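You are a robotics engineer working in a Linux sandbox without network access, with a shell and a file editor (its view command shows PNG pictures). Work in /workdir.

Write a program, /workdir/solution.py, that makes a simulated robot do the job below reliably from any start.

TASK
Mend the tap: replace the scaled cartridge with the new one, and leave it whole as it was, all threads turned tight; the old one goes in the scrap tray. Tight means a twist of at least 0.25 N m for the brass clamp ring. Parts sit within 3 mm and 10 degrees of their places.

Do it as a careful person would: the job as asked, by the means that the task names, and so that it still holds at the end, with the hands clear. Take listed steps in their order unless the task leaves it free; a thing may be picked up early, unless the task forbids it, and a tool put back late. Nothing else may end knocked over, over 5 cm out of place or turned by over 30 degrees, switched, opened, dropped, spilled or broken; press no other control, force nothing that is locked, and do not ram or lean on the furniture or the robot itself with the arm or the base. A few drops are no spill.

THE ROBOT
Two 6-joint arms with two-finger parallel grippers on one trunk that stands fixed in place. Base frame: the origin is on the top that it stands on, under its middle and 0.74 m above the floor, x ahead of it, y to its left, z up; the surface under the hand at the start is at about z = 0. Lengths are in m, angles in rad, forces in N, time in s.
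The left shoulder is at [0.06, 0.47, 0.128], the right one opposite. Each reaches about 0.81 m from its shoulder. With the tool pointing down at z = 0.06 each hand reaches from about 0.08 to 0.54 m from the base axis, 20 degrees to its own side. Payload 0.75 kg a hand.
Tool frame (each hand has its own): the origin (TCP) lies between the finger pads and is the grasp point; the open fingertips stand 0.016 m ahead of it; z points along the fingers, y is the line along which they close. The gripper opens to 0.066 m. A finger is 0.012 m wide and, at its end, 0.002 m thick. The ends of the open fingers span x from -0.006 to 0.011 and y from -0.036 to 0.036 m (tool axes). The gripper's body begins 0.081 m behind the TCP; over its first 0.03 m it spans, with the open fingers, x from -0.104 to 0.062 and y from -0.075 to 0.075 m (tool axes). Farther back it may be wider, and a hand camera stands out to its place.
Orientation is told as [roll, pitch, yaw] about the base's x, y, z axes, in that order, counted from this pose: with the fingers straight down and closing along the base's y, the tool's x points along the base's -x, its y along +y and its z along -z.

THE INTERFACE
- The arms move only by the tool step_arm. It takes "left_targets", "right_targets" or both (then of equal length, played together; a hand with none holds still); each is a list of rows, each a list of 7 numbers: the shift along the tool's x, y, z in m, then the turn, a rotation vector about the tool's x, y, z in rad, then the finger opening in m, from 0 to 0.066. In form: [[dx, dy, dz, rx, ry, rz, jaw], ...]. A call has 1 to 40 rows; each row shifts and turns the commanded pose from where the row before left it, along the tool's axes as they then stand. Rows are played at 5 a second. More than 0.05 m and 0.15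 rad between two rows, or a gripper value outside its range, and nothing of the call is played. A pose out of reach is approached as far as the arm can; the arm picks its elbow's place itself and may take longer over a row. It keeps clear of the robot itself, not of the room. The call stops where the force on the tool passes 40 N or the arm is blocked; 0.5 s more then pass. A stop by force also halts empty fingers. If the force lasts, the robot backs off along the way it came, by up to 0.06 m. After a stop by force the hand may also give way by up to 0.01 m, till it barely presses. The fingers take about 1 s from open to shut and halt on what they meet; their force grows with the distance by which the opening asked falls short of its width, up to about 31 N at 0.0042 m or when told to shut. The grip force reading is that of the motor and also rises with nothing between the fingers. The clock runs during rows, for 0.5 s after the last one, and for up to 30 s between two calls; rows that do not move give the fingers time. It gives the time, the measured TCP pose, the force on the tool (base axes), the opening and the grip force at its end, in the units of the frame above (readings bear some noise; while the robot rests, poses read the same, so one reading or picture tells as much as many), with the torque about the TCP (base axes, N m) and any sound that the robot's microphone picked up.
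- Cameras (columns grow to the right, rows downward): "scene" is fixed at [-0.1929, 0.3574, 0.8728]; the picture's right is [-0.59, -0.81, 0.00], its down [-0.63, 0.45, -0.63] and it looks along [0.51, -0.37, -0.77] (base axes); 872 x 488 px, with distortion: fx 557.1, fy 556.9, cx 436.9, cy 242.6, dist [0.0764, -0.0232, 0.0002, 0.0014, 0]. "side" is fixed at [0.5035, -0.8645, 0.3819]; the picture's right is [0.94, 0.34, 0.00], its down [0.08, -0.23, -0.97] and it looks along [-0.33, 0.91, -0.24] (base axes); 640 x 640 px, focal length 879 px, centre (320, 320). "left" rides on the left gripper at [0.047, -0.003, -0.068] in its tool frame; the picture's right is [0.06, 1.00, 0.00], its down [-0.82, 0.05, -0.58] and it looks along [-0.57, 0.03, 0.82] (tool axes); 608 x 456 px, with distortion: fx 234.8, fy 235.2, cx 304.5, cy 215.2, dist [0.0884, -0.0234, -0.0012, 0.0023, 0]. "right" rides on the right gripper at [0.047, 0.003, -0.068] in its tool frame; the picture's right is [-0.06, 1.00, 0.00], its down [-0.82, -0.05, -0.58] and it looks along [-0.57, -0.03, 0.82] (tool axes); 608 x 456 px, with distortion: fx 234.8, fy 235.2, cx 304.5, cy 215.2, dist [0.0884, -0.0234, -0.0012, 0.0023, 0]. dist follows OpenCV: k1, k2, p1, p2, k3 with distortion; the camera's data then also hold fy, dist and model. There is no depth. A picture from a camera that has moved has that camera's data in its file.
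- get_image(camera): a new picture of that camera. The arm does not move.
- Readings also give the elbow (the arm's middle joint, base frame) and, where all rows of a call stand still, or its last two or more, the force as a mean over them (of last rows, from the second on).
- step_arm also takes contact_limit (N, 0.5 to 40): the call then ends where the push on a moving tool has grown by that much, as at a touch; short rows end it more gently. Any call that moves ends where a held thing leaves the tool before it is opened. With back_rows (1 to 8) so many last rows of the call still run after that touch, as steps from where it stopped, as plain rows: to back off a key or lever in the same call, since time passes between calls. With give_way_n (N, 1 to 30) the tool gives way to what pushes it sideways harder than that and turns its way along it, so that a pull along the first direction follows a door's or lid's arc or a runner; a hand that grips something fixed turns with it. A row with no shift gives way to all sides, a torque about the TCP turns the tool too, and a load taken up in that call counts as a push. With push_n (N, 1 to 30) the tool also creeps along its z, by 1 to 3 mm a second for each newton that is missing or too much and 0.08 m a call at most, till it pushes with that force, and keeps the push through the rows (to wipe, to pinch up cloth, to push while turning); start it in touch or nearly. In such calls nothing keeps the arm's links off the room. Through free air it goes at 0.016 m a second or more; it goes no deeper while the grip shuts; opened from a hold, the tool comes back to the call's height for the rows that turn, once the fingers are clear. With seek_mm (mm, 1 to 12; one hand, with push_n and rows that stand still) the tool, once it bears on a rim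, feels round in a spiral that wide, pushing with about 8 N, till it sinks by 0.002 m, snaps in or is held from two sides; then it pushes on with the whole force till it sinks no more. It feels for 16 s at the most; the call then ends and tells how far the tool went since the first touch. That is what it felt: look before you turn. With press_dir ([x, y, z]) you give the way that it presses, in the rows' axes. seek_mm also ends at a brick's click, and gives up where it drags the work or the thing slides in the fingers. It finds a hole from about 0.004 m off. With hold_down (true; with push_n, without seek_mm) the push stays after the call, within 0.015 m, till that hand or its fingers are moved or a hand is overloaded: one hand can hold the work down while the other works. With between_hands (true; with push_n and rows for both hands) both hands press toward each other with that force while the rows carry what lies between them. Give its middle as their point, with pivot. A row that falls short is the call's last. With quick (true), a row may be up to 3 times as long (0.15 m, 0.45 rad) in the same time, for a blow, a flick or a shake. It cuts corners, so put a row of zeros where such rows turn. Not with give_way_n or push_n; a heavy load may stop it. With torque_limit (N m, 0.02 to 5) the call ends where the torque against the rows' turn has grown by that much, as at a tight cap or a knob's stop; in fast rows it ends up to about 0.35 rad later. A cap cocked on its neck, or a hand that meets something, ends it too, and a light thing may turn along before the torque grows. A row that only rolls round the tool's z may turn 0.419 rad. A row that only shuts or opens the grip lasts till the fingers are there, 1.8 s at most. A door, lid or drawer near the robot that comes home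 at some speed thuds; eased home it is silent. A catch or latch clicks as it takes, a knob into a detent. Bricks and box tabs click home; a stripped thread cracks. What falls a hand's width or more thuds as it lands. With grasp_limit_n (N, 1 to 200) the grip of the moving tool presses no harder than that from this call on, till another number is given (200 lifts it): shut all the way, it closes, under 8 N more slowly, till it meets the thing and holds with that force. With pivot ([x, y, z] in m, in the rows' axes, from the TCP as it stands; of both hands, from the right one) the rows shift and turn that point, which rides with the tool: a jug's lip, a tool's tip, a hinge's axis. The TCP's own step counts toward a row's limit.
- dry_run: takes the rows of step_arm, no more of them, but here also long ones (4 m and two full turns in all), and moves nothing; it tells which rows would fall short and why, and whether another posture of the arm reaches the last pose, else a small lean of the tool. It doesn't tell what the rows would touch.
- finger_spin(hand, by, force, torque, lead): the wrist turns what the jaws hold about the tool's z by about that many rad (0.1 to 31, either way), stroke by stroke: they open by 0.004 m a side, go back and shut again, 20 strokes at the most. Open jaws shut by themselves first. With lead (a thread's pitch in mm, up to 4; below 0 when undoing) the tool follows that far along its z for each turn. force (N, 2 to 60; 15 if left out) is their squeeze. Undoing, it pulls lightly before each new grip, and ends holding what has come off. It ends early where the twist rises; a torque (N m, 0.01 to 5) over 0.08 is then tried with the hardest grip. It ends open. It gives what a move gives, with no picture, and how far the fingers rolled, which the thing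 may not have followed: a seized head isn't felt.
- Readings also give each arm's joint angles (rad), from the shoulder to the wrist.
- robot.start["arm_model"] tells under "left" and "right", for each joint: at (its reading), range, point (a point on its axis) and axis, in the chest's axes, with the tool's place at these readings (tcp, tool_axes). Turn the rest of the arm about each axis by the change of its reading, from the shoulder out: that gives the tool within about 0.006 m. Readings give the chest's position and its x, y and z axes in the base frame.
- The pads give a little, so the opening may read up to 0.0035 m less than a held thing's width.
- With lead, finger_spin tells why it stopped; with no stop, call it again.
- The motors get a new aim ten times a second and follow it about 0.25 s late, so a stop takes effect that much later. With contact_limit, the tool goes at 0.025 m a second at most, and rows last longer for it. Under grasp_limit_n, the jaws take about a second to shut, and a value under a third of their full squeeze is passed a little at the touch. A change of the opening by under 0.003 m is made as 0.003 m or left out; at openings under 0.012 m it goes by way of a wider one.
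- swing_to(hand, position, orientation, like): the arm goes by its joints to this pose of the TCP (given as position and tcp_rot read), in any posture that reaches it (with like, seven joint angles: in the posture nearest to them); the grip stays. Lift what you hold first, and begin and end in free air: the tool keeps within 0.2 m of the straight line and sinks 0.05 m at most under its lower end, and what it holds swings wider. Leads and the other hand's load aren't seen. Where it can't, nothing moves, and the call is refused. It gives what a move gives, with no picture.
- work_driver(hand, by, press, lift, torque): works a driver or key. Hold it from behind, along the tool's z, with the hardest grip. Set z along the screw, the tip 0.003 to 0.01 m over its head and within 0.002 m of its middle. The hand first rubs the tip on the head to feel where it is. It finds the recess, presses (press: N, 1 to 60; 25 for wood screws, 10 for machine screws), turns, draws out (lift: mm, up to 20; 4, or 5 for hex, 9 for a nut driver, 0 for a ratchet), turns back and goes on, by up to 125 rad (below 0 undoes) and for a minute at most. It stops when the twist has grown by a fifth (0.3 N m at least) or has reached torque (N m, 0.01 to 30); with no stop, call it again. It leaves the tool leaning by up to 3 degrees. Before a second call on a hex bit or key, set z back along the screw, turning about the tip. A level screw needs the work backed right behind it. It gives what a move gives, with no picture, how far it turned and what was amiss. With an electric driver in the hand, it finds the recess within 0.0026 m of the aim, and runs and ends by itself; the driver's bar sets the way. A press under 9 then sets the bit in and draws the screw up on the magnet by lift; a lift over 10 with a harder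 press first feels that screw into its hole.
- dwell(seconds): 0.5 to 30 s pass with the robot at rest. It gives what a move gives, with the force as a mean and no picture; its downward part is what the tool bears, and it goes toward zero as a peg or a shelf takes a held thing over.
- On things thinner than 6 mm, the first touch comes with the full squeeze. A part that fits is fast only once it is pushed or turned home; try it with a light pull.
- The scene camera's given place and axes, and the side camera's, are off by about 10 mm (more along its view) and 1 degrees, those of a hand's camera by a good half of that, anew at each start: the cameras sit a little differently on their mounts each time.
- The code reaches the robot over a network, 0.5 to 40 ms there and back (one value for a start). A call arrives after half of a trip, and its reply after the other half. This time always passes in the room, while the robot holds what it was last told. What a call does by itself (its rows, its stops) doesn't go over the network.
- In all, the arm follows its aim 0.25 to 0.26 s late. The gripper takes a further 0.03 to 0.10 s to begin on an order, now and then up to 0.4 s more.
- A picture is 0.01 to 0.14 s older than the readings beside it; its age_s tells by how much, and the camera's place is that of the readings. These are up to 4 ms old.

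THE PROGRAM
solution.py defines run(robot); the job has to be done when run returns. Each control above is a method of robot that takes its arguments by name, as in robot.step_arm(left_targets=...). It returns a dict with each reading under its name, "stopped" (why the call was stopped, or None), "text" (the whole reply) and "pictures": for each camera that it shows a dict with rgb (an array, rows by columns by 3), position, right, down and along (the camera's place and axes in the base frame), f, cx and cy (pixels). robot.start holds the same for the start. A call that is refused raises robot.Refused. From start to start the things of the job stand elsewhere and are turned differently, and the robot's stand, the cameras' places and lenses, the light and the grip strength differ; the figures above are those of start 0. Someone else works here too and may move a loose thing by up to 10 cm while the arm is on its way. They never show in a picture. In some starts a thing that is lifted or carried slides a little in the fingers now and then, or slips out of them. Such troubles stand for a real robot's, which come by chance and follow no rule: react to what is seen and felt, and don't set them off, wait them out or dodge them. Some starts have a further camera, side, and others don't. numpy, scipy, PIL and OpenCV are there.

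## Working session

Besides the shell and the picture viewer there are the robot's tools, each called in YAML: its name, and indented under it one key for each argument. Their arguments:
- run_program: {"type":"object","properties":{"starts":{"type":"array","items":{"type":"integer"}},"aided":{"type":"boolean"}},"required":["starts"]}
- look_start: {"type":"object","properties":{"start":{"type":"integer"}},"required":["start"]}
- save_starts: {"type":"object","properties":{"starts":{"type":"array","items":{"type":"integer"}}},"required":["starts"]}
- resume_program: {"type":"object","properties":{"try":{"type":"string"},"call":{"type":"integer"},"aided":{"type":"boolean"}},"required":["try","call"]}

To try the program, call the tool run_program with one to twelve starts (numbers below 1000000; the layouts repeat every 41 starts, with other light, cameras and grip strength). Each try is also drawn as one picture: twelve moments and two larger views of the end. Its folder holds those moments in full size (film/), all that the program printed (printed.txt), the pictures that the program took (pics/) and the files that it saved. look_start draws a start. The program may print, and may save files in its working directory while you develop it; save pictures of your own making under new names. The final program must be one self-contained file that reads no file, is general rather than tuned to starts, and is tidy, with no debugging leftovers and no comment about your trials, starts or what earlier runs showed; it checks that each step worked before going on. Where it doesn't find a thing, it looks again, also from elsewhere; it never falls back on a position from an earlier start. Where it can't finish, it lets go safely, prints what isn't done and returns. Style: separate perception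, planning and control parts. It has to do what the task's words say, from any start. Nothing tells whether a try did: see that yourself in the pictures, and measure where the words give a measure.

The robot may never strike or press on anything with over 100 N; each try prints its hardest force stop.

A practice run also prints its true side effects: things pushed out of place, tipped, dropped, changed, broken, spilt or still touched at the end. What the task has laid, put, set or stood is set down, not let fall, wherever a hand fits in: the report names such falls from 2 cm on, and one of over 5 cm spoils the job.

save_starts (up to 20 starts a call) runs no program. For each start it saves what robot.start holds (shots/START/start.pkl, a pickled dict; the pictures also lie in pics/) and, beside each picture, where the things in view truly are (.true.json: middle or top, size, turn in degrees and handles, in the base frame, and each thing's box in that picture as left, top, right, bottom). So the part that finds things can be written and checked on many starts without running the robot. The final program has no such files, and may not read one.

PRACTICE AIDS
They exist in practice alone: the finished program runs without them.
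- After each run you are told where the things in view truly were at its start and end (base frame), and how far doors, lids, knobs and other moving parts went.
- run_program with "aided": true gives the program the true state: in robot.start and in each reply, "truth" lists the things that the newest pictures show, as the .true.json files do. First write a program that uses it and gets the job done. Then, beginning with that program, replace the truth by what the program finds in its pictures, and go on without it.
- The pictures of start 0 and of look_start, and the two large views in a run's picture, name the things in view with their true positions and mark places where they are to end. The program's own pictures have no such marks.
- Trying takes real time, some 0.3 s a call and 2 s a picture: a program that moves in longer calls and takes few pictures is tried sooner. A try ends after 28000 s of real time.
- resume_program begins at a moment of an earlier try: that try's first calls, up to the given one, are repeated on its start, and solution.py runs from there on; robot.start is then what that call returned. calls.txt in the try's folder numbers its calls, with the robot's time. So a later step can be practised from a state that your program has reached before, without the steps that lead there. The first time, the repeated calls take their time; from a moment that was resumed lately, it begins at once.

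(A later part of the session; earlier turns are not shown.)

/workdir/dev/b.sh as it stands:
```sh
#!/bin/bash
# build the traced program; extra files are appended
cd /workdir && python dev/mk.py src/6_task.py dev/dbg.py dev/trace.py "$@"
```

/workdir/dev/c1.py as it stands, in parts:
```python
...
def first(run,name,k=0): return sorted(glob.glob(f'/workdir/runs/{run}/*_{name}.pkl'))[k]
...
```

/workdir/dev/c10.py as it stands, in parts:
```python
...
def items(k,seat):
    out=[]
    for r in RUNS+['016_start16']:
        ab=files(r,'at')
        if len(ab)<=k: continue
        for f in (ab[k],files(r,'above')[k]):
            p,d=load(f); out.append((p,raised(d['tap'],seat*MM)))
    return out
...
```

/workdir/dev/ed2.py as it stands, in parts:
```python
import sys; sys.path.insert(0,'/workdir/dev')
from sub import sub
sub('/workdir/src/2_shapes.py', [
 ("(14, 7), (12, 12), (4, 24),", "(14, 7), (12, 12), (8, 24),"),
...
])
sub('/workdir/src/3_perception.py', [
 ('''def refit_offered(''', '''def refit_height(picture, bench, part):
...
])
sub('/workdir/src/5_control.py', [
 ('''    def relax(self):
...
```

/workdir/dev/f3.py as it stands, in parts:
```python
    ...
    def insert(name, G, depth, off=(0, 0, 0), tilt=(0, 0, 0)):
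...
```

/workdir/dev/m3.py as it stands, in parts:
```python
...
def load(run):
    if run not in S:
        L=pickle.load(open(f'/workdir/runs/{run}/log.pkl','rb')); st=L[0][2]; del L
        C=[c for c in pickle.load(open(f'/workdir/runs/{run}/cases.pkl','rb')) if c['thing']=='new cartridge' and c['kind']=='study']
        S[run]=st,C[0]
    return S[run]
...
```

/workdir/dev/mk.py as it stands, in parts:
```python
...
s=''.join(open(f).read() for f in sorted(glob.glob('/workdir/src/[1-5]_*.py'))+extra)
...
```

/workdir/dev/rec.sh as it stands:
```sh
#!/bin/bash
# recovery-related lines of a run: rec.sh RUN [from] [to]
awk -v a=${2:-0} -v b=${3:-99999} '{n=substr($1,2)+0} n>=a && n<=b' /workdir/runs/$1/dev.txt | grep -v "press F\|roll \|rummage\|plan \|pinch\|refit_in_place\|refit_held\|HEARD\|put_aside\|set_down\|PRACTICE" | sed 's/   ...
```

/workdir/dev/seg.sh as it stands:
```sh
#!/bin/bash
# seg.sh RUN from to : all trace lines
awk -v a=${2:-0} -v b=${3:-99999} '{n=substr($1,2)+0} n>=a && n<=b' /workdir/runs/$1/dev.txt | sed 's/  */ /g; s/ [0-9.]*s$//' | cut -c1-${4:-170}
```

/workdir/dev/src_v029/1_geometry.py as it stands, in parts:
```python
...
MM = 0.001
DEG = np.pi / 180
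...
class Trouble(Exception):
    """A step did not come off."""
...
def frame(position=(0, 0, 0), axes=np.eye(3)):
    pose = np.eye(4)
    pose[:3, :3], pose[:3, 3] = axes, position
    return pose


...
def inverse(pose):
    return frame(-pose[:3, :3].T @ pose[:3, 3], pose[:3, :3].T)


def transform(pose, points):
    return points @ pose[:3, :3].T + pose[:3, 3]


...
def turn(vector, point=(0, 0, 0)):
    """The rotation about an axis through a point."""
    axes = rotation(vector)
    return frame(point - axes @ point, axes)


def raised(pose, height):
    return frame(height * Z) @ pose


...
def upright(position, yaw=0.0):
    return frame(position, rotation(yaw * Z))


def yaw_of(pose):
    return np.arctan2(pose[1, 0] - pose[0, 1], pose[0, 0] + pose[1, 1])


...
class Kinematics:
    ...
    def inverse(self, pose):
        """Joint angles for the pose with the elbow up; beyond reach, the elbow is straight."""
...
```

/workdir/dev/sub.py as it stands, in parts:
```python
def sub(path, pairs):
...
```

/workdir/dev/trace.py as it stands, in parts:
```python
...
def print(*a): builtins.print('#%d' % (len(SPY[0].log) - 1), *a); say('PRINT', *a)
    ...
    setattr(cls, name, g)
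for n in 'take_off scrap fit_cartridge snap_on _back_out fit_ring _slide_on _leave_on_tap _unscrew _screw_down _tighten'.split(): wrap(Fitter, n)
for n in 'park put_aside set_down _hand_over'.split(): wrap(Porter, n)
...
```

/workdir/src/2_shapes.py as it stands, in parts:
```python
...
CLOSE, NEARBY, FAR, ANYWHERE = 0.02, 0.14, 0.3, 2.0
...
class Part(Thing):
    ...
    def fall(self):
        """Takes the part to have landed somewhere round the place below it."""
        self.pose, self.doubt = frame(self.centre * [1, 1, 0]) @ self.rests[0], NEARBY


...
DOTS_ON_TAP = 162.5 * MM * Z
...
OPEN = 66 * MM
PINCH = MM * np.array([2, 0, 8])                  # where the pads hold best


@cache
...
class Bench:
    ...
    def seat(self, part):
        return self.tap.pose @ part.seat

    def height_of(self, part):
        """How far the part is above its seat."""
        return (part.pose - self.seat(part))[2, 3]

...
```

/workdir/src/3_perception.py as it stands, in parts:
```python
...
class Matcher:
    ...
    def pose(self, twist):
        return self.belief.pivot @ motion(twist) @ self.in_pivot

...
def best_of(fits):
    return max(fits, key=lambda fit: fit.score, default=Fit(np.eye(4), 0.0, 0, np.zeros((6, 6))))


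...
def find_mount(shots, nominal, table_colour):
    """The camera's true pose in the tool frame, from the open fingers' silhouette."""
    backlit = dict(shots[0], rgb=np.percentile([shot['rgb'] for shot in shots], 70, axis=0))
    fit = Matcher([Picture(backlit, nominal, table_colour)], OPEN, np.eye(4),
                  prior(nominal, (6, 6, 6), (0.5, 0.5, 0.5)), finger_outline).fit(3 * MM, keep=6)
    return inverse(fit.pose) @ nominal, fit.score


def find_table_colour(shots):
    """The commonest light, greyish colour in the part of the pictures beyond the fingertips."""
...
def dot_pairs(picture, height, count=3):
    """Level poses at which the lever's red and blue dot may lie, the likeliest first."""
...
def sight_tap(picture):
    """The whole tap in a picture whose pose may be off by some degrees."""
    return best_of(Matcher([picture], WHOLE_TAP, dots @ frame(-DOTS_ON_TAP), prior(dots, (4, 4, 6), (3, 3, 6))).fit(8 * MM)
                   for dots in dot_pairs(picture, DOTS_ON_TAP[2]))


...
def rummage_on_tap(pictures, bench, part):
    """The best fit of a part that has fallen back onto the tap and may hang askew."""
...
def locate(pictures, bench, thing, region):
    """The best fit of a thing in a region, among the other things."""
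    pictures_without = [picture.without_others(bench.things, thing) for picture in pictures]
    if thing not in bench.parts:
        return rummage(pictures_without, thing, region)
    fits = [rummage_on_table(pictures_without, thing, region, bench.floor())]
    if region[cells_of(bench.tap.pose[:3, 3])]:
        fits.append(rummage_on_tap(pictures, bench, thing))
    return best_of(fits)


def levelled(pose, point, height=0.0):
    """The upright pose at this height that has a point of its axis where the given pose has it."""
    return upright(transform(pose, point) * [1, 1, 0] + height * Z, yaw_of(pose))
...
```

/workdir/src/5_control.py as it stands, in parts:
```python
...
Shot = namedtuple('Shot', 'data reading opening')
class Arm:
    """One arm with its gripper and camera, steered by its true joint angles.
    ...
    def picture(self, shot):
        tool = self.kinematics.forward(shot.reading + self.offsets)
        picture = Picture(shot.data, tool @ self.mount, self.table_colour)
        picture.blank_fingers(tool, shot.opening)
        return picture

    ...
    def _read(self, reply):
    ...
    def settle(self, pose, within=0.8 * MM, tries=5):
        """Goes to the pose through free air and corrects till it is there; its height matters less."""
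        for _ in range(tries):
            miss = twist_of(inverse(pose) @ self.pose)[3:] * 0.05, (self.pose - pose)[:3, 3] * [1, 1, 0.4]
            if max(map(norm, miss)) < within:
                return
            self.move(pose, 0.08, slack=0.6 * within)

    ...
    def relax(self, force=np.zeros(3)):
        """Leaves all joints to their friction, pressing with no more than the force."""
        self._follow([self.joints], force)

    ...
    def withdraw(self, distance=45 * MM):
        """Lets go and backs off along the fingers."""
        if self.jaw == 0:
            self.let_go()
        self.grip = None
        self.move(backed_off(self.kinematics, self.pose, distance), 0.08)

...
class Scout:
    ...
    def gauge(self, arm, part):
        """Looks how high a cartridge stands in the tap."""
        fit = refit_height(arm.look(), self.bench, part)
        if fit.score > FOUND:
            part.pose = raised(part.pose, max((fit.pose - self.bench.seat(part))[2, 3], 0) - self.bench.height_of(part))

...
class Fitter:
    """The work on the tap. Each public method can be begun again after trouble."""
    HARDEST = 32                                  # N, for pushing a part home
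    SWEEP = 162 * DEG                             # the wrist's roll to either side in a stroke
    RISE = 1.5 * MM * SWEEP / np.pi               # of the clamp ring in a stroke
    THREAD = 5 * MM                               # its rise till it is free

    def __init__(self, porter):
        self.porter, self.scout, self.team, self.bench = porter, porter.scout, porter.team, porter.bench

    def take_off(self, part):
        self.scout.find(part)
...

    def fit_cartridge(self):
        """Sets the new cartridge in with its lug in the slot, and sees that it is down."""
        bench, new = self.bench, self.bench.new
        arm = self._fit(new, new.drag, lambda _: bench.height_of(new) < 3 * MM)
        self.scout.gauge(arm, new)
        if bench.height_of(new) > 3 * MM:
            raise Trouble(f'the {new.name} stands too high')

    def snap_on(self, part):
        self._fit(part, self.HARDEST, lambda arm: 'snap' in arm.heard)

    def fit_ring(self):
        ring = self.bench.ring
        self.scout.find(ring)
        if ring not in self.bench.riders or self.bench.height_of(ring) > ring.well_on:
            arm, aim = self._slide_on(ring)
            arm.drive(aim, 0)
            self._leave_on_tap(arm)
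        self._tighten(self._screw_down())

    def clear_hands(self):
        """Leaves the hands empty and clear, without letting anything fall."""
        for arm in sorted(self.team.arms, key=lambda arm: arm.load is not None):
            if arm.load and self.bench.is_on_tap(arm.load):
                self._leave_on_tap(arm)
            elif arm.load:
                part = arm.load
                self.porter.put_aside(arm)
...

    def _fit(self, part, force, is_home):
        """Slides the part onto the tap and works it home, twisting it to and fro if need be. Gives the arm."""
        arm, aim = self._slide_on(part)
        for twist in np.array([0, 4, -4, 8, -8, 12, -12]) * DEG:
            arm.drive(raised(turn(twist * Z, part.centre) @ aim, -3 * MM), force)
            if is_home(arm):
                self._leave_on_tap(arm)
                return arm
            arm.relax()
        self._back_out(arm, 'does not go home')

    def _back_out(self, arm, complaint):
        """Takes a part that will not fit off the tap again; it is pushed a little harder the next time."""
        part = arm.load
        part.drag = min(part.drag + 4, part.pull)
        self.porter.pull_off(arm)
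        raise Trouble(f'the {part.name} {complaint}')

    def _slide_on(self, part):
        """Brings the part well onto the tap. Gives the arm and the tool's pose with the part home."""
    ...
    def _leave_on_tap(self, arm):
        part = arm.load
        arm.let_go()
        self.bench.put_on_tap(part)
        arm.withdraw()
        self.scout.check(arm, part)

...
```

```bash
cd /workdir && cp -r src dev/src_v030 && cat > dev/ed3.py <<'E'
import sys; sys.path.insert(0,'/workdir/dev')
from sub import sub
sub('/workdir/src/2_shapes.py', [
 ("PINCH = MM * np.array([2, 0, 8])                  # where the pads hold best\n",
  "PINCH = MM * np.array([2, 0, 8])                  # where the pads hold best\nTIPS = MM * np.array([2, 0, 16])\n"),
 ("        self.pose, self.doubt = frame(self.centre * [1, 1, 0]) @ self.rests[0], NEARBY",
  "        self.pose, self.doubt = upright(self.centre * [1, 1, 0], yaw_of(self.pose)) @ self.rests[0], NEARBY"),
])
sub('/workdir/src/3_perception.py', [
 ('''        fits.append(rummage_on_tap(pictures, bench, thing))
    return best_of(fits)
''', '''        fits.append(rummage_on_tap(pictures, bench, thing))
    fit = best_of(fits)
    if thing is bench.dome:                       # its turn does not show, so it is taken to have kept it
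        return fit._replace(pose=fit.pose @ turn(yaw_of(inverse(fit.pose) @ thing.pose) * Z))
    return fit
'''),
])
sub('/workdir/src/5_control.py', [
 (('''    def fit_cartridge(self):''', '''    def fit_ring(self):'''), '''    def fit_cartridge(self):
        """Sets the new cartridge in, twisting it till its lug finds the slot, and sees that it is down."""
        bench, new = self.bench, self.bench.new
        arm, aim = self._slide_on(new)
        for twist in np.array([0, 4, -4, 8, -8, 12, -12]) * DEG:
            arm.drive(raised(turn(twist * Z, new.centre) @ aim, -self.PLAY), new.drag)
            if bench.height_of(new) < self.PLAY:
                break
            arm.relax()
        else:
            self._back_out(arm, 'does not go home')
        self._leave_on_tap(arm)
        self.scout.gauge(arm, new)
        if bench.height_of(new) > self.PLAY:
            raise Trouble(f'the {new.name} stands too high')

    def snap_on(self, part):
        """Slides the part on and presses it till it snaps in; from above, if it slides in the fingers first."""
        arm, aim = self._slide_on(part)
        arm.drive(raised(aim, -self.PLAY), self.HARDEST)
        self._leave_on_tap(arm)
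        if 'snap' not in arm.heard:
            self._press_top(arm, part, aim[:3, :3])
        if 'snap' not in arm.heard:
            raise Trouble(f'the {part.name} does not snap in')

'''),
 (('''    def _fit(self, part, force, is_home):''', '''    def _back_out('''), '''    def _press_top(self, arm, part, axes):
        """Presses on a part with both fingertips, well inside its rim."""
        top = transform(self.bench.seat(part), 2 * part.middle)
        tool, arm.jaw = frame(top, axes) @ frame(-TIPS), 2 * part.radius - 25 * MM
        arm.settle(raised(tool, 20 * MM), 1.5 * MM)
        arm.settle(raised(tool, 10 * MM))
        arm.drive(raised(tool, -2 * self.PLAY), self.HARDEST)
        arm.withdraw()

'''),
 ('''    SWEEP = 162 * DEG ''', '''    PLAY = 3 * MM                                 # of a part's height as it is felt or seen
    SWEEP = 162 * DEG '''),
])
E
python dev/ed3.py && sed -i "s/snap_on _back_out/snap_on _press_top _back_out/" dev/trace.py && cat > dev/top.py <<'E'

# ---- practice: never press hard through the pinch, so that the fingertips have to do it ----
_drive = Arm.drive
def drive(s, goal, most):
    if s.load and most == Fitter.HARDEST: return _drive(s, raised(goal, 5 * MM), 0)
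    return _drive(s, goal, most)
Arm.drive = drive
E
dev/b.sh dev/top.py; grep -n "snap_on dome" runs/030_start1{41,44,53}/dev.txt; cat dev/brk.py; grep -n RESUME dev/*.py | head
```

```text
2332 lines
runs/030_start141/dev.txt:202:#431  snap_on dome t=720
runs/030_start144/dev.txt:165:#363  snap_on dome t=605
runs/030_start153/dev.txt:182:#372  snap_on dome t=626

# ---- practice: measure the twist that it takes to undo the tightened ring ----
_fit_ring = Fitter.fit_ring
def fit_ring(s):
    _fit_ring(s)
    if G.get('measured'): return
    G['measured'] = True
    arm = s._reach_ring(0); arm.pinch(s.bench.ring); M = []
    for _ in range(24):
        arm.roll(1.5 * DEG); M.append((round(float(np.degrees(arm.rolled)), 1), arm.twist))
    say('BREAKAWAY', M); arm.withdraw()
    _fit_ring(s)
Fitter.fit_ring = fit_ring
dev/devlib.py:41:    spy = SPY[0] = Spy(robot, *RESUME)
dev/devlib.py:46:RESUME = ()
dev/trace.py:31:CASES = []; SPY = [None]; DEPTH = [0]; G = {}; RESUME = ()
dev/trace.py:103:    spy = SPY[0] = Spy(robot, *RESUME)
```

run_program:
  starts: [182,185,171]
  aided: true

```text
start 182: the program ran to its end; ended at 925 s after 567 calls; force stops 0; side effects: none; picture: runs/031_start182/film.png
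truly, at the start (base frame, m): spare basin tap middle [0.176, -0.033, 0.055], turned -75.0 degrees; new cartridge middle [0.2, 0.321, 0.016], turned -108.0 degrees; chrome dome middle [0.195, -0.028, 0.117], turned -75.0 degrees; chrome lever middle [0.157, -0.037, 0.15], turned -75.0 degrees; scrap top [0.275, -0.321, 0.004], turned -90.0 degrees; scrap tray middle [0.275, -0.321, 0.018], turned -90.0 degrees; cartridge board middle [0.294, 0.244, 0.004], turned -109.0 degrees; tap leaflet middle [0.536, -0.025, 0.133], turned -86.0 degrees; blue shorts middle [0.539, -0.399, 0.033], its own corners (two of the hem, then the upper outer ends) [[0.493, -0.389, 0.001], [0.502, -0.519, 0.001], [0.607, -0.517, 0.006], [0.632, -0.369, 0.002]], the middle of its top edge [0.559, -0.475, 0.001], 18% lying open
truly, at the end (base frame, m): spare basin tap middle [0.176, -0.033, 0.055], turned -76.0 degrees; new cartridge middle [0.196, -0.03, 0.118], turned -80.0 degrees; brass clamp ring middle [0.196, -0.028, 0.113], turned -88.0 degrees; chrome dome middle [0.196, -0.028, 0.117], turned -81.0 degrees; chrome lever middle [0.157, -0.035, 0.15], turned -80.0 degrees; scaled cartridge middle [0.276, -0.321, 0.038], turned -89.0 degrees; scrap top [0.275, -0.321, 0.004], turned -90.0 degrees; scrap tray middle [0.275, -0.321, 0.018], turned -90.0 degrees; cartridge board middle [0.294, 0.244, 0.004], turned -109.0 degrees; blue shorts middle [0.539, -0.399, 0.033], its own corners (two of the hem, then the upper outer ends) [[0.493, -0.389, 0.001], [0.502, -0.519, 0.001], [0.607, -0.517, 0.006], [0.632, -0.369, 0.002]], the middle of its top edge [0.559, -0.475, 0.001], 18% lying open; iron middle [0.14, 0.77, 0.215], turned 70.0 degrees
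truly, parts that move: iron heat dial turns from 0 (shut) to 270 (open) degrees: 0 at the start, 0 to 0 on the way, 0 at the end
#357 Trouble: the clamp ring slipped out of the fingers.
#567 The tap is mended.

start 185: the program ran to its end; ended at 737 s after 495 calls; force stops 0; side effects: none; picture: runs/031_start185/film.png
truly, at the start (base frame, m): spare basin tap middle [0.288, -0.014, 0.055], turned -94.0 degrees; new cartridge middle [0.261, 0.332, 0.042], turned 40.0 degrees; chrome dome middle [0.308, -0.015, 0.117], turned -94.0 degrees; chrome lever middle [0.269, -0.013, 0.15], turned -94.0 degrees; scrap top [0.276, -0.339, 0.004], turned -68.0 degrees; tap leaflet middle [0.52, -0.024, 0.133], turned -95.0 degrees; scrap tray middle [0.276, -0.339, 0.018], turned -68.0 degrees; cartridge board middle [0.266, 0.292, 0.004], turned -111.0 degrees; blue shorts middle [0.539, -0.399, 0.033], its own corners (two of the hem, then the upper outer ends) [[0.493, -0.389, 0.001], [0.502, -0.519, 0.001], [0.607, -0.517, 0.006], [0.632, -0.369, 0.002]], the middle of its top edge [0.559, -0.475, 0.001], 18% lying open
truly, at the end (base frame, m): spare basin tap middle [0.289, -0.014, 0.055], turned -94.0 degrees; new cartridge middle [0.309, -0.017, 0.118], turned -93.0 degrees; brass clamp ring middle [0.309, -0.016, 0.113], turned 91.0 degrees; chrome dome middle [0.309, -0.016, 0.117], turned -94.0 degrees; chrome lever middle [0.269, -0.014, 0.15], turned -93.0 degrees; scaled cartridge middle [0.274, -0.34, 0.038], turned -90.0 degrees; scrap top [0.276, -0.339, 0.004], turned -68.0 degrees; scrap tray middle [0.276, -0.339, 0.018], turned -68.0 degrees; cartridge board middle [0.266, 0.292, 0.004], turned -111.0 degrees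; iron middle [0.14, 0.77, 0.215], turned 70.0 degrees; blue shorts middle [0.539, -0.399, 0.033], its own corners (two of the hem, then the upper outer ends) [[0.493, -0.389, 0.001], [0.502, -0.519, 0.001], [0.607, -0.517, 0.006], [0.632, -0.369, 0.002]], the middle of its top edge [0.559, -0.475, 0.001], 18% lying open
truly, parts that move: iron heat dial turns from 0 (shut) to 270 (open) degrees: 0 at the start, 0 to 0 on the way, 0 at the end
#495 The tap is mended.

start 171: the program ran to its end; ended at 866 s after 512 calls; force stops 0; side effects: none; picture: runs/031_start171/film.png
truly, at the start (base frame, m): spare basin tap middle [0.2, 0.03, 0.055], turned -154.0 degrees; new cartridge middle [0.186, 0.257, 0.034], turned 25.0 degrees; chrome dome middle [0.209, 0.012, 0.117], turned -154.0 degrees; chrome lever middle [0.191, 0.048, 0.15], turned -154.0 degrees; scrap top [0.255, -0.211, 0.004], turned -63.0 degrees; scrap tray middle [0.255, -0.211, 0.018], turned -63.0 degrees; tap leaflet middle [0.54, 0.1, 0.133], turned -93.0 degrees; cartridge board middle [0.257, 0.389, 0.004], turned -65.0 degrees; blue shorts middle [0.539, -0.299, 0.033], its own corners (two of the hem, then the upper outer ends) [[0.493, -0.289, 0.001], [0.502, -0.419, 0.001], [0.607, -0.417, 0.006], [0.632, -0.269, 0.002]], the middle of its top edge [0.559, -0.375, 0.001], 18% lying open
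truly, at the end (base frame, m): spare basin tap middle [0.2, 0.03, 0.055], turned -154.0 degrees; new cartridge middle [0.207, 0.012, 0.118], turned -155.0 degrees; chrome dome middle [0.209, 0.012, 0.117], turned -158.0 degrees; chrome lever middle [0.191, 0.048, 0.15], turned -154.0 degrees; scaled cartridge middle [0.253, -0.209, 0.038], turned 175.0 degrees; scrap top [0.255, -0.211, 0.004], turned -63.0 degrees; cartridge board middle [0.257, 0.389, 0.004], turned -65.0 degrees; scrap tray middle [0.255, -0.211, 0.018], turned -63.0 degrees; blue shorts middle [0.539, -0.299, 0.033], its own corners (two of the hem, then the upper outer ends) [[0.493, -0.289, 0.001], [0.502, -0.419, 0.001], [0.607, -0.417, 0.006], [0.632, -0.269, 0.002]], the middle of its top edge [0.559, -0.375, 0.001], 18% lying open
truly, parts that move: iron heat dial turns from 0 (shut) to 270 (open) degrees: 0 at the start, 0 to 0 on the way, 0 at the end
#34 Trouble: the tap is not to be seen.
#312 Trouble: the clamp ring is not where it was.
#512 The tap is mended.
```

```bash
cd /workdir && for r in 182 185 171; do echo == $r; grep -A14 "_press_top" runs/031_start$r/dev.txt | grep -v "plan\|_slide" | sed 's/  */ /g' | cut -c1-90; done; dev/rec.sh 031_start171 0 110; dev/rec.sh 031_start171 300 345
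```

```text
== 182
#520 _press_top right dome . t=869
#523 press F=-0 z 158.4 w 0.033 Fz 5.4
#524 press F=-0 z 156.0 w 0.033 Fz 4.8
#525 press F=-0 z 154.3 w 0.033 Fz 5.9
#526 press F=-0 z 153.9 w 0.033 Fz 5.1
#527 press F=-4 z 151.7 w 0.033 Fz 16.1
#528 press F=-4 z 151.6 w 0.033 Fz 16.5
#529 HEARD snap
#529 press F=-8 z 151.1 w 0.033 Fz 15.8
#530 snap_on lever t=878
#533 refit_in_place lever 0.43 moved [ 0.1 -0.3 -0.3] yaw -0.1 tilt 0.3 lean 11.4 yaw -151
#536 refit_in_place lever 0.40 moved [0.2 0.1 0.9] yaw 1.1 tilt 0.7 lean 11.3 yaw -150.1 |
--
#555 _press_top right lever . t=907
#558 press F=-0 z 183.3 w 0.0168 Fz 3.1
#559 press F=-0 z 179.0 w 0.0168 Fz 8.6
#560 press F=-0 z 178.9 w 0.0172 Fz 12.4
#561 press F=-4 z 178.5 w 0.0172 Fz 14.9
#562 press F=-8 z 178.4 w 0.0172 Fz 21.6
#563 HEARD snap
#563 press F=-12 z 177.8 w 0.0168 Fz 23.7
#567 PRINT The tap is mended.
== 185
#442 _press_top right dome . t=676
#446 press F=-0 z 157.6 w 0.033 Fz 3.5
#447 press F=-0 z 152.8 w 0.033 Fz 5.5
#448 press F=-0 z 152.2 w 0.033 Fz 10.7
#449 press F=-4 z 151.8 w 0.033 Fz 10.7
#450 press F=-8 z 151.8 w 0.033 Fz 8.8
#451 HEARD snap
#451 press F=-12 z 151.0 w 0.033 Fz 17.3
#452 snap_on lever t=686
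#455 refit_in_place lever 0.48 moved [-0. 0.1 -0.6] yaw -0.2 tilt 0.3 lean 11.2 yaw -149.8
#457 refit_in_place lever 0.48 moved [-0.2 0.1 0.4] yaw 0.6 tilt 0.7 lean 11.0 yaw -149.3 
#462 pinch lever 0.0403 force 33.0
--
#482 _press_top right lever . t=719
#486 press F=-0 z 180.4 w 0.0173 Fz 9.1
#487 press F=-0 z 179.4 w 0.0173 Fz 9.5
#488 press F=-0 z 179.0 w 0.0174 Fz 8.8
#489 press F=-4 z 178.9 w 0.0174 Fz 4.2
#490 press F=-8 z 178.6 w 0.0176 Fz 16.2
#491 HEARD snap
#491 press F=-12 z 178.0 w 0.0174 Fz 27.3
#495 PRINT The tap is mended.
== 171
#462 _press_top left dome . t=803
#466 press F=-0 z 160.4 w 0.033 Fz 6.4
#467 press F=-0 z 158.8 w 0.033 Fz 5.8
#468 press F=-0 z 155.3 w 0.033 Fz 5.9
#469 press F=-0 z 153.2 w 0.033 Fz 6.9
#470 press F=-0 z 152.9 w 0.033 Fz 16.2
#471 press F=-4 z 152.7 w 0.033 Fz 18.7
#472 press F=-8 z 152.7 w 0.033 Fz 13.4
#473 HEARD snap
#473 press F=-12 z 151.7 w 0.033 Fz 17.2
#474 snap_on lever t=815
#477 refit_in_place lever 0.47 moved [ 0.1 -0.3 -0.1] yaw 0.1 tilt 0.4 lean 11.3 yaw -28.5
--
#498 _press_top left lever . t=845
#502 press F=-0 z 183.8 w 0.0174 Fz -5.6
#503 press F=-0 z 183.2 w 0.0174 Fz 7.2
#504 press F=-4 z 181.5 w 0.0174 Fz 10.4
#505 press F=-4 z 181.4 w 0.0174 Fz 10.5
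#506 press F=-8 z 180.1 w 0.0174 Fz 8.8
#507 press F=-8 z 180.0 w 0.0174 Fz 15.1
#508 HEARD snap
#508 press F=-12 z 179.6 w 0.0174 Fz 25.8
#512 PRINT The tap is mended.
#34 PRINT Trouble: the tap is not to be seen.
#82 calibrated left [ 0. 0.4 -0.2 -4.7 1.6 -4.6] 9 views | true@82 [0.2, 0.03, 0.055] d=[7 9 0] yaw -154.0 tilt 0
#100 calibrated right [-0. -0.5 -0.2 3.8 1.3 -1.7] 7 views | true@100 [0.2, 0.03, 0.055] d=[-15 7 0] yaw -154.0 tilt 0
#100 take_off lever t=230
#100 park lever t=230
#304 _leave_on_tap left t=548
#309 refit_height new cartridge 0.60 moved [0.1 0.1 0.5] yaw 0.1 tilt 0.0 lean 0.2 yaw -154.2 | true@309 [0.207, 0.012, 0.118] d=[-6 5 1] yaw -155.0 tilt 0
#309 fit_ring t=552
#309 _slide_on clamp ring t=552
#312 PRINT Trouble: the clamp ring is not where it was.
#313 fit_ring t=559
#313 _study tap t=559
#326 study tap 0.52 moved [-0.2 -0.1 -0.1] yaw 0.1 tilt 0.2 lean 0.1 yaw -154.0 | true@326 [0.2, 0.03, 0.055] d=[-7 5 0] yaw -154.0 tilt 0
#326 _study clamp ring t=579
```

```bash
cd /workdir && ls runs/031_start171/pics | head -30; sed -n '/^def sight_tap/,/^def calibrate/p' src/3*; cat > dev/q5.py <<'E'
import pickle,glob,sys
for f in sorted(glob.glob('/workdir/src/[1-5]*')): exec(open(f).read())
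exec(open('/workdir/dev/dbg.py').read())
np.set_printoptions(precision=2,suppress=True,linewidth=200)
L=pickle.load(open(f'/workdir/runs/{sys.argv[1]}/log.pkl','rb')); lo,hi=int(sys.argv[2]),int(sys.argv[3])
class R:
    start=L[0][2]; Refused=Exception
    def swing_to(s,**k): raise Exception
arms={s:Arm(R(),s) for s in ('left','right')}; shots={s:[] for s in arms}
for i,(n,a,r) in enumerate(L[:hi]):
    if n=='step_arm':
        for A in arms.values(): A._read(r)
    if n=='get_image' and i>=lo: A=arms[a['camera']]; shots[A.side].append(Shot(r['pictures'][A.side],A.reading,A.opening))
ims=[]
for s,A in arms.items():
    A.table_colour=find_table_colour([x.data for x in shots[s]]); A.mount,sc=find_mount([x.data for x in shots[s]],A.mount,A.table_colour); print(s,A.table_colour,sc)
    for x in shots[s]:
        p=A.picture(x); f=sight_tap(p); print('  %.2f'%f.score,f.pose[:3,3],len(dot_pairs(p,DOTS_ON_TAP[2])))
        ims.append(cv2.resize(np.uint8(x.data['rgb'])[...,::-1],None,fx=.66,fy=.66,interpolation=cv2.INTER_AREA))
cv2.imwrite('/workdir/pics/sheet.jpg',np.vstack([np.hstack(ims[3:6]),np.hstack(ims[9:12])]))
E
python dev/q5.py 031_start171 0 35; python dev/q5.py 031_start171 35 64;  python dev/q5.py 031_start171 0 35 >/dev/null
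```

```text
000_left.json
000_left.png
000_right.json
000_right.png
000_scene.json
000_scene.png
000_side.json
000_side.png
009_left.json
009_left.png
013_left.json
013_left.png
017_left.json
017_left.png
020_left.json
020_left.png
023_left.json
023_left.png
026_left.json
026_left.png
030_right.json
030_right.png
033_right.json
033_right.png
036_right.json
036_right.png
039_right.json
039_right.png
042_right.json
042_right.png
def sight_tap(picture):
    """The whole tap in a picture whose pose may be off by some degrees."""
    return best_of(Matcher([picture], WHOLE_TAP, dots @ frame(-DOTS_ON_TAP), prior(dots, (4, 4, 6), (3, 3, 6))).fit(8 * MM)
                   for dots in dot_pairs(picture, DOTS_ON_TAP[2]))


Sighting = namedtuple('Sighting', 'joints tap_in_camera weight')


def sighting(joints, picture, fit):
    """A fit of the whole tap as a measurement of the pose of its dots in the camera's frame."""
    dots = inverse(picture.pose) @ fit.pose @ frame(DOTS_ON_TAP)
    scatter = np.linalg.inv(3 * fit.information + np.eye(6)) + np.diag(np.repeat([0.3 * MM, 0.08 * DEG], 3)**2)
    return Sighting(joints, dots, np.linalg.cholesky(np.linalg.inv(scatter)).T)


def calibrate(kinematics, mount, sightings, tap):
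left [168. 175. 163.] 0.9214524199605033
  0.21 [ 0.19  0.28 -0.  ] 3
  0.11 [0.22 0.36 0.  ] 3
  0.08 [0.29 0.44 0.  ] 3
  0.15 [ 0.25 -0.14 -0.01] 3
  0.35 [ 0.2  -0.03 -0.  ] 3
  0.13 [0.5  0.07 0.  ] 3
right [188. 191. 176.] 0.8884988673344291
  0.13 [ 0.24 -0.26 -0.  ] 3
  0.09 [ 0.41 -0.43 -0.  ] 3
  0.14 [ 0.26 -0.27  0.  ] 3
  0.16 [ 0.26 -0.23  0.  ] 3
  0.16 [ 0.23 -0.02  0.  ] 2
  0.15 [ 0.23 -0.15 -0.  ] 3
left [169. 176. 164.] 0.9240250861029714
  0.08 [ 0.32  0.56 -0.  ] 3
  0.11 [0.4  0.55 0.  ] 3
  0.28 [ 0.26 -0.1  -0.  ] 3
  0.12 [0.2  0.23 0.  ] 3
  0.45 [ 0.2  -0.04 -0.  ] 3
  0.13 [ 0.19  0.19 -0.  ] 3
right [191. 194. 178.] 0.9022084246525378
  0.16 [ 0.26 -0.25  0.  ] 3
  0.00 [0. 0. 0.] 0
  0.09 [ 0.27 -0.37  0.  ] 3
  0.12 [ 0.25 -0.2   0.  ] 3
  0.64 [0.23 0.01 0.  ] 3
  0.16 [ 0.22 -0.16 -0.  ] 3
```

View /workdir/pics/sheet.jpg

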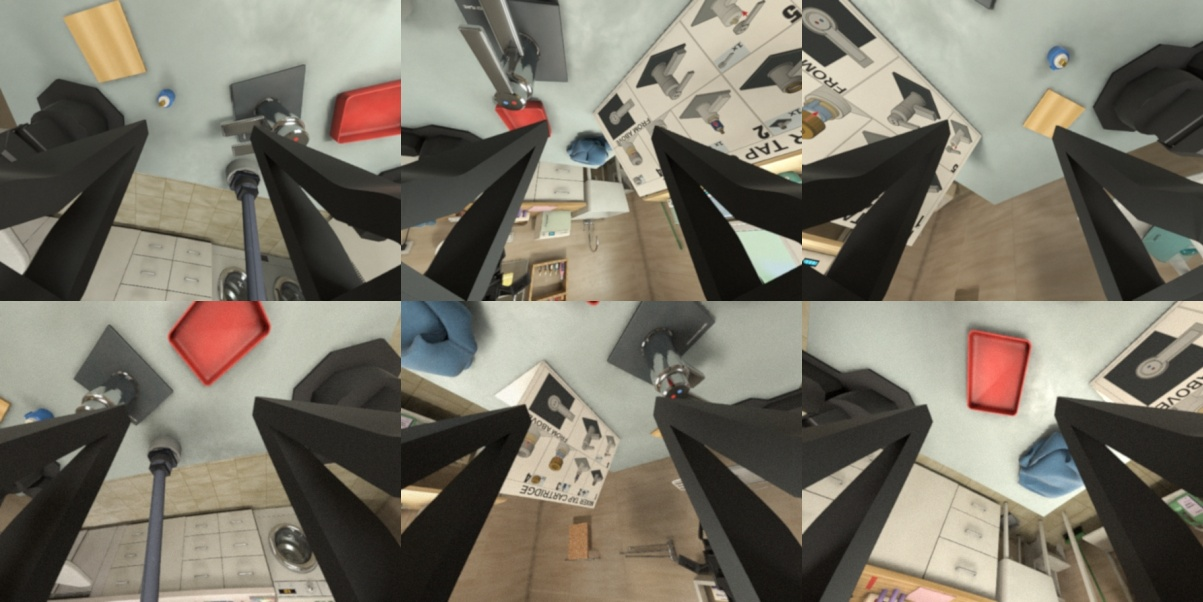

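```bash
cd /workdir && dev/b.sh dev/flip.py
```

```text
2358 lines
```

run_program:
  starts: [165,168,174,180]
  aided: true

```text
start 165: the program ran to its end; ended at 1554 s after 804 calls; force stops 0; side effects: none; picture: runs/032_start165/film.png
truly, at the start (base frame, m): spare basin tap middle [0.255, 0.03, 0.055], turned -47.0 degrees; new cartridge middle [0.302, 0.287, 0.042], turned 96.0 degrees; chrome dome middle [0.269, 0.043, 0.117], turned -47.0 degrees; chrome lever middle [0.24, 0.016, 0.15], turned -47.0 degrees; scrap top [0.287, -0.262, 0.004], turned -112.0 degrees; cartridge board middle [0.251, 0.252, 0.004], turned -116.0 degrees; tap leaflet middle [0.528, 0.009, 0.133], turned -88.0 degrees; scrap tray middle [0.287, -0.262, 0.018], turned -112.0 degrees
truly, at the end (base frame, m): spare basin tap middle [0.255, 0.03, 0.055], turned -47.0 degrees; new cartridge middle [0.383, 0.321, 0.034], turned -28.0 degrees; brass clamp ring middle [0.221, -0.108, 0.012], turned 66.0 degrees; chrome dome middle [0.345, 0.172, 0.019], turned -59.0 degrees; chrome lever middle [0.145, 0.158, 0.009], turned 58.0 degrees; scaled cartridge middle [0.271, 0.042, 0.118], turned -47.0 degrees; scrap top [0.287, -0.262, 0.004], turned -112.0 degrees; scrap tray middle [0.287, -0.262, 0.018], turned -112.0 degrees; cartridge board middle [0.251, 0.252, 0.004], turned -116.0 degrees; blue shorts middle [0.539, -0.349, 0.033], its own corners (two of the hem, then the upper outer ends) [[0.493, -0.339, 0.001], [0.502, -0.469, 0.001], [0.607, -0.467, 0.006], [0.632, -0.319, 0.002]], the middle of its top edge [0.559, -0.425, 0.001], 18% lying open; iron heat dial middle [0.145, 0.834, 0.218], turned to 0.0 degrees (shut 0.0,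 open 270.0)
truly, parts that move: iron heat dial turns from 0 (shut) to 270 (open) degrees: 0 at the start, 0 to 0 on the way, 0 at the end
#221 RESULT lever 2 lean 13
#281 Trouble in stand lever 3 the lever is not where it was
#372 RESULT lever 3 lean 16
#519 RESULT dome 2 lean 0
#715 RESULT clamp ring 2 lean 4
#801 RESULT new cartridge 1 lean 0

start 168: the program ran to its end; ended at 1529 s after 809 calls; force stops 0; side effects: none; picture: runs/032_start168/film.png
truly, at the start (base frame, m): spare basin tap middle [0.24, 0.024, 0.055], turned -59.0 degrees; new cartridge middle [0.209, 0.283, 0.034], turned 9.0 degrees; chrome dome middle [0.258, 0.034, 0.117], turned -59.0 degrees; chrome lever middle [0.224, 0.014, 0.15], turned -59.0 degrees; scrap top [0.291, -0.23, 0.004], turned -70.0 degrees; tap leaflet middle [0.528, 0.161, 0.133], turned -75.0 degrees; scrap tray middle [0.291, -0.23, 0.018], turned -70.0 degrees; cartridge board middle [0.278, 0.39, 0.004], turned -82.0 degrees; blue shorts middle [0.539, -0.299, 0.033], its own corners (two of the hem, then the upper outer ends) [[0.493, -0.289, 0.001], [0.502, -0.419, 0.001], [0.607, -0.417, 0.006], [0.632, -0.269, 0.002]], the middle of its top edge [0.559, -0.375, 0.001], 18% lying open
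truly, at the end (base frame, m): spare basin tap middle [0.24, 0.024, 0.055], turned -59.0 degrees; new cartridge middle [0.178, -0.111, 0.034], turned -90.0 degrees; brass clamp ring middle [0.097, 0.206, 0.012], turned 37.0 degrees; chrome dome middle [0.267, 0.215, 0.019], turned 149.0 degrees; chrome lever middle [0.163, 0.164, 0.009], turned -30.0 degrees; scaled cartridge middle [0.258, 0.033, 0.118], turned -59.0 degrees; scrap top [0.291, -0.23, 0.004], turned -70.0 degrees; cartridge board middle [0.278, 0.39, 0.004], turned -82.0 degrees; scrap tray middle [0.291, -0.23, 0.018], turned -70.0 degrees; blue shorts middle [0.539, -0.299, 0.033], its own corners (two of the hem, then the upper outer ends) [[0.493, -0.289, 0.001], [0.502, -0.419, 0.001], [0.607, -0.417, 0.006], [0.632, -0.269, 0.002]], the middle of its top edge [0.559, -0.375, 0.001], 18% lying open; tap leaflet middle [0.528, 0.161, 0.133], turned -75.0 degrees
#228 RESULT lever 1 lean 13
#343 RESULT lever 3 lean 13
#487 RESULT dome 2 lean 0
#688 RESULT clamp ring 2 lean 0
#807 RESULT new cartridge 1 lean 0

start 174: the program ran to its end; ended at 1397 s after 713 calls; force stops 0; side effects: none; picture: runs/032_start174/film.png
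truly, at the start (base frame, m): spare basin tap middle [0.189, 0.057, 0.055], turned -61.0 degrees; new cartridge middle [0.378, 0.311, 0.034], turned 14.0 degrees; chrome dome middle [0.207, 0.067, 0.117], turned -61.0 degrees; chrome lever middle [0.172, 0.048, 0.15], turned -61.0 degrees; scrap top [0.32, -0.229, 0.004], turned -74.0 degrees; scrap tray middle [0.32, -0.229, 0.018], turned -74.0 degrees; cartridge board middle [0.259, 0.378, 0.004], turned -73.0 degrees; tap leaflet middle [0.578, 0.042, 0.133], turned -91.0 degrees; blue shorts middle [0.539, -0.299, 0.033], its own corners (two of the hem, then the upper outer ends) [[0.493, -0.289, 0.001], [0.502, -0.419, 0.001], [0.607, -0.417, 0.006], [0.632, -0.269, 0.002]], the middle of its top edge [0.559, -0.375, 0.001], 18% lying open
truly, at the end (base frame, m): spare basin tap middle [0.189, 0.057, 0.055], turned -61.0 degrees; new cartridge middle [0.079, 0.165, 0.034], turned -100.0 degrees; brass clamp ring middle [0.244, 0.238, 0.012], turned -3.0 degrees; chrome dome middle [0.146, 0.234, 0.019], turned -32.0 degrees; chrome lever middle [0.329, -0.012, 0.009], turned 150.0 degrees; scaled cartridge middle [0.208, 0.065, 0.118], turned -61.0 degrees; scrap top [0.32, -0.229, 0.004], turned -74.0 degrees; cartridge board middle [0.259, 0.378, 0.004], turned -73.0 degrees; scrap tray middle [0.32, -0.229, 0.018], turned -74.0 degrees; blue shorts middle [0.539, -0.299, 0.033], its own corners (two of the hem, then the upper outer ends) [[0.493, -0.289, 0.001], [0.502, -0.419, 0.001], [0.607, -0.417, 0.006], [0.632, -0.269, 0.002]], the middle of its top edge [0.559, -0.375, 0.001], 18% lying open
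#123 Trouble in lay lever 2 the lever slipped out of the fingers
#292 RESULT lever 3 lean 14
#450 RESULT dome 2 lean 0
#620 RESULT clamp ring 2 lean 0
#711 RESULT new cartridge 1 lean 0

start 180: the program ran to its end; ended at 1408 s after 726 calls; force stops 0; side effects: none; picture: runs/032_start180/film.png
truly, at the start (base frame, m): spare basin tap middle [0.244, 0.068, 0.055], turned -107.0 degrees; new cartridge middle [0.133, 0.253, 0.034], turned -165.0 degrees; chrome dome middle [0.263, 0.063, 0.117], turned -107.0 degrees; chrome lever middle [0.225, 0.074, 0.15], turned -107.0 degrees; scrap top [0.211, -0.281, 0.004], turned -112.0 degrees; cartridge board middle [0.279, 0.288, 0.004], turned -96.0 degrees; tap leaflet middle [0.51, 0.017, 0.133], turned -84.0 degrees; scrap tray middle [0.211, -0.281, 0.018], turned -112.0 degrees; blue shorts middle [0.489, -0.349, 0.033], its own corners (two of the hem, then the upper outer ends) [[0.443, -0.339, 0.001], [0.452, -0.469, 0.001], [0.557, -0.467, 0.006], [0.582, -0.319, 0.002]], the middle of its top edge [0.509, -0.425, 0.001], 18% lying open
truly, at the end (base frame, m): spare basin tap middle [0.244, 0.069, 0.055], turned -107.0 degrees; new cartridge middle [0.156, 0.253, 0.034], turned -158.0 degrees; brass clamp ring middle [0.335, 0.412, 0.012], turned -135.0 degrees; chrome dome middle [0.114, 0.171, 0.019], turned 123.0 degrees; chrome lever middle [0.163, -0.099, 0.009], turned 0.0 degrees; scaled cartridge middle [0.263, 0.061, 0.118], turned -107.0 degrees; scrap top [0.211, -0.281, 0.004], turned -112.0 degrees; cartridge board middle [0.279, 0.288, 0.004], turned -96.0 degrees; scrap tray middle [0.211, -0.281, 0.018], turned -112.0 degrees; blue shorts middle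 [0.489, -0.349, 0.033], its own corners (two of the hem, then the upper outer ends) [[0.443, -0.339, 0.001], [0.452, -0.469, 0.001], [0.557, -0.467, 0.006], [0.582, -0.319, 0.002]], the middle of its top edge [0.509, -0.425, 0.001], 18% lying open
#156 Trouble in lay lever 2 the lever is not where it was
#295 RESULT lever 3 lean 13
#446 RESULT dome 2 lean 3
#618 RESULT clamp ring 2 lean 176
#724 RESULT new cartridge 1 lean 0
```

```bash
cd /workdir && dev/seg.sh 032_start180 446 620 220 | grep -v "press F\|roll \|plan \|pinch" ; ls runs/032_start180/6*
```

```text
#446 rummage_on_table dome 0.38 moved [ 1.6 1. -1.7] yaw -119.8 tilt 4.4 lean 4.4 yaw 0.6 | true@446 [0.114, 0.171, 0.019] d=[ 6 2 -2] yaw 123.0 tilt 0
#446 locate dome 0.38 moved [ 1.6 1. -1.7] yaw -0.0 tilt 4.4 lean 4.4 yaw 120.4 | true@446 [0.114, 0.171, 0.019] d=[ 6 2 -2] yaw 123.0 tilt 0
#446 study dome 0.35 moved [ 1.4 0.7 -1.2] yaw 2.3 tilt 3.1 lean 3.1 yaw 122.7 | true@446 [0.114, 0.171, 0.019] d=[ 6 2 -2] yaw 123.0 tilt 0
#446 PRINT RESULT dome 2 lean 3
#446 ===== ring off
#446 take_off clamp ring t=873
#446 _unscrew t=873
#451 refit_in_place tap 0.53 moved [-0.8 -0.5 -0. ] yaw 0.2 tilt 0.8 lean 0.4 yaw -105.9 | true@451 [0.244, 0.069, 0.055] d=[6 2 0] yaw -107.0 tilt 0
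#457 refit_in_place tap 0.56 moved [ 1.1 -0.1 0.2] yaw -0.4 tilt 0.5 lean 0.2 yaw -106.3 | true@457 [0.244, 0.069, 0.055] d=[6 2 0] yaw -107.0 tilt 0
#490 put_aside left t=956
#494 refit_held clamp ring 0.51 moved [-0.5 0.1 1.8] yaw -0.6 tilt 2.0 lean 3.1 yaw 149.5 | true@494 [0.286, 0.415, 0.041] d=[-2 5 2] yaw 1.0 tilt 1
#494 set_down left . t=967
#503 refit_in_place clamp ring 0.63 moved [0.1 0.2 1.5] yaw 0.2 tilt 0.4 lean 0.4 yaw 150.2 | true@503 [0.285, 0.416, 0.012] d=[-1 5 2] yaw 2.0 tilt 0
#503 ===== lay clamp ring 2
#503 park clamp ring t=977
#507 refit_in_place clamp ring 0.54 moved [-0.2 0.2 -0.2] yaw -0.1 tilt 0.3 lean 0.6 yaw 150.0 | true@507 [0.285, 0.416, 0.012] d=[-1 5 1] yaw 2.0 tilt 0
#509 refit_in_place clamp ring 0.51 moved [-0.3 0. -0.3] yaw -0.2 tilt 0.3 lean 0.8 yaw 149.8 | true@509 [0.285, 0.416, 0.012] d=[-1 5 1] yaw 2.0 tilt 0
#510 _hand_over left t=985
#516 refit_held clamp ring 0.39 moved [ 0.6 -0.1 0.2] yaw -0.2 tilt 2.1 lean 78.1 yaw 115.6 | true@516 [0.22, -0.004, 0.293] d=[ 5 4 -1] yaw -3.0 tilt 80
#518 refit_offered clamp ring 0.58 moved [-0.1 -4.3 2.6] yaw 0.3 tilt 2.4 lean 80.1 yaw 114.9 | true@518 [0.22, -0.005, 0.294] d=[5 1 0] yaw -3.0 tilt 80
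#523 refit_offered clamp ring 0.51 moved [-0.8 0. 0.5] yaw -0.2 tilt 1.8 lean 81.9 yaw 114.7 | true@523 [0.22, -0.005, 0.294] d=[5 1 1] yaw -3.0 tilt 80
#526 refit_offered clamp ring 0.45 moved [-0.1 0.6 0.3] yaw 0.0 tilt 0.4 lean 82.1 yaw 114.9 | true@526 [0.22, -0.006, 0.294] d=[4 3 1] yaw -3.0 tilt 80
#530 put_aside right t=1022
#539 refit_held clamp ring 0.43 moved [ 0.8 1.9 -1.6] yaw -0.5 tilt 3.1 lean 176.4 yaw -50.0 | true@539 [0.251, -0.086, 0.034] d=[6 2 0] yaw 178.0 tilt 177
#539 set_down right . t=1048
#552 refit_in_place clamp ring 0.44 moved [-0.7 -0. 1.2] yaw -0.0 tilt 0.4 lean 179.6 yaw -115.2 | true@552 [0.251, -0.086, 0.012] d=[6 2 1] yaw 177.0 tilt 180
#552 ===== stand clamp ring 2
#552 park clamp ring t=1060
#552 _study clamp ring t=1060
#572 rummage_on_table clamp ring 0.49 moved [0.2 0.4 0.1] yaw -49.8 tilt 174.7 lean 5.2 yaw -17.3 | true@572 [0.251, -0.086, 0.012] d=[6 2 1] yaw 177.0 tilt 180
#572 locate clamp ring 0.49 moved [0.2 0.4 0.1] yaw -49.8 tilt 174.7 lean 5.2 yaw -17.3 | true@572 [0.251, -0.086, 0.012] d=[6 2 1] yaw 177.0 tilt 180
#572 study clamp ring 0.43 moved [-0. 0.6 0.1] yaw 97.6 tilt 179.6 lean 0.0 yaw -17.6 | true@572 [0.251, -0.086, 0.012] d=[6 3 1] yaw 177.0 tilt 180
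#578 refit_in_place clamp ring 0.52 moved [2.3 1.3 0.5] yaw -0.0 tilt 0.5 lean 0.5 yaw -17.7 | true@578 [0.251, -0.086, 0.012] d=[8 4 2] yaw 177.0 tilt 180
#583 refit_in_place clamp ring 0.42 moved [-0.2 -0.1 -0.3] yaw -0.1 tilt 0.2 lean 0.7 yaw -17.7 | true@583 [0.251, -0.086, 0.012] d=[8 4 2] yaw 177.0 tilt 180
#584 put_aside left t=1127
#589 refit_held clamp ring 0.40 moved [ 1.5 -0.2 -2.8] yaw -0.1 tilt 0.4 lean 0.6 yaw 30.0 | true@589 [0.337, 0.412, 0.04] d=[ 0 5 -1] yaw -135.0 tilt 179
#589 set_down left . t=1139
#598 refit_in_place clamp ring 0.33 moved [-0.6 0.2 -1.3] yaw -0.1 tilt 0.6 lean 0.6 yaw 29.9 | true@598 [0.335, 0.412, 0.012] d=[ 0 5 -1] yaw -135.0 tilt 180
#598 ===== verify
#598 _study clamp ring t=1147
#618 rummage_on_table clamp ring 0.49 moved [ 0.4 -0.5 2.6] yaw 131.2 tilt 175.0 lean 175.6 yaw 163.3 | true@618 [0.335, 0.412, 0.012] d=[1 5 1] yaw -135.0 tilt 180
#618 locate clamp ring 0.49 moved [ 0.4 -0.5 2.6] yaw 131.2 tilt 175.0 lean 175.6 yaw 163.3 | true@618 [0.335, 0.412, 0.012] d=[1 5 1] yaw -135.0 tilt 180
#618 study clamp ring 0.45 moved [ 0.5 -0.4 2.3] yaw 135.9 tilt 175.2 lean 175.8 yaw 169.1 | true@618 [0.335, 0.412, 0.012] d=[1 5 1] yaw -135.0 tilt 180
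#618 PRINT RESULT clamp ring 2 lean 176
#618 ===== lay new cartridge 1
#618 park new cartridge t=1176
#618 _study new cartridge t=1176
runs/032_start180/618_locate_clamp_ring.jpg
runs/032_start180/618_study_clamp_ring.jpg
runs/032_start180/632_locate_new_cartridge.jpg
runs/032_start180/632_study_new_cartridge.jpg
runs/032_start180/637_refit_in_place_new_cartridge.jpg
runs/032_start180/641_refit_in_place_new_cartridge.jpg
runs/032_start180/651_refit_held_new_cartridge.jpg
runs/032_start180/660_refit_in_place_new_cartridge.jpg
runs/032_start180/680_locate_new_cartridge.jpg
runs/032_start180/680_study_new_cartridge.jpg
runs/032_start180/686_refit_in_place_new_cartridge.jpg
runs/032_start180/692_refit_in_place_new_cartridge.jpg
```

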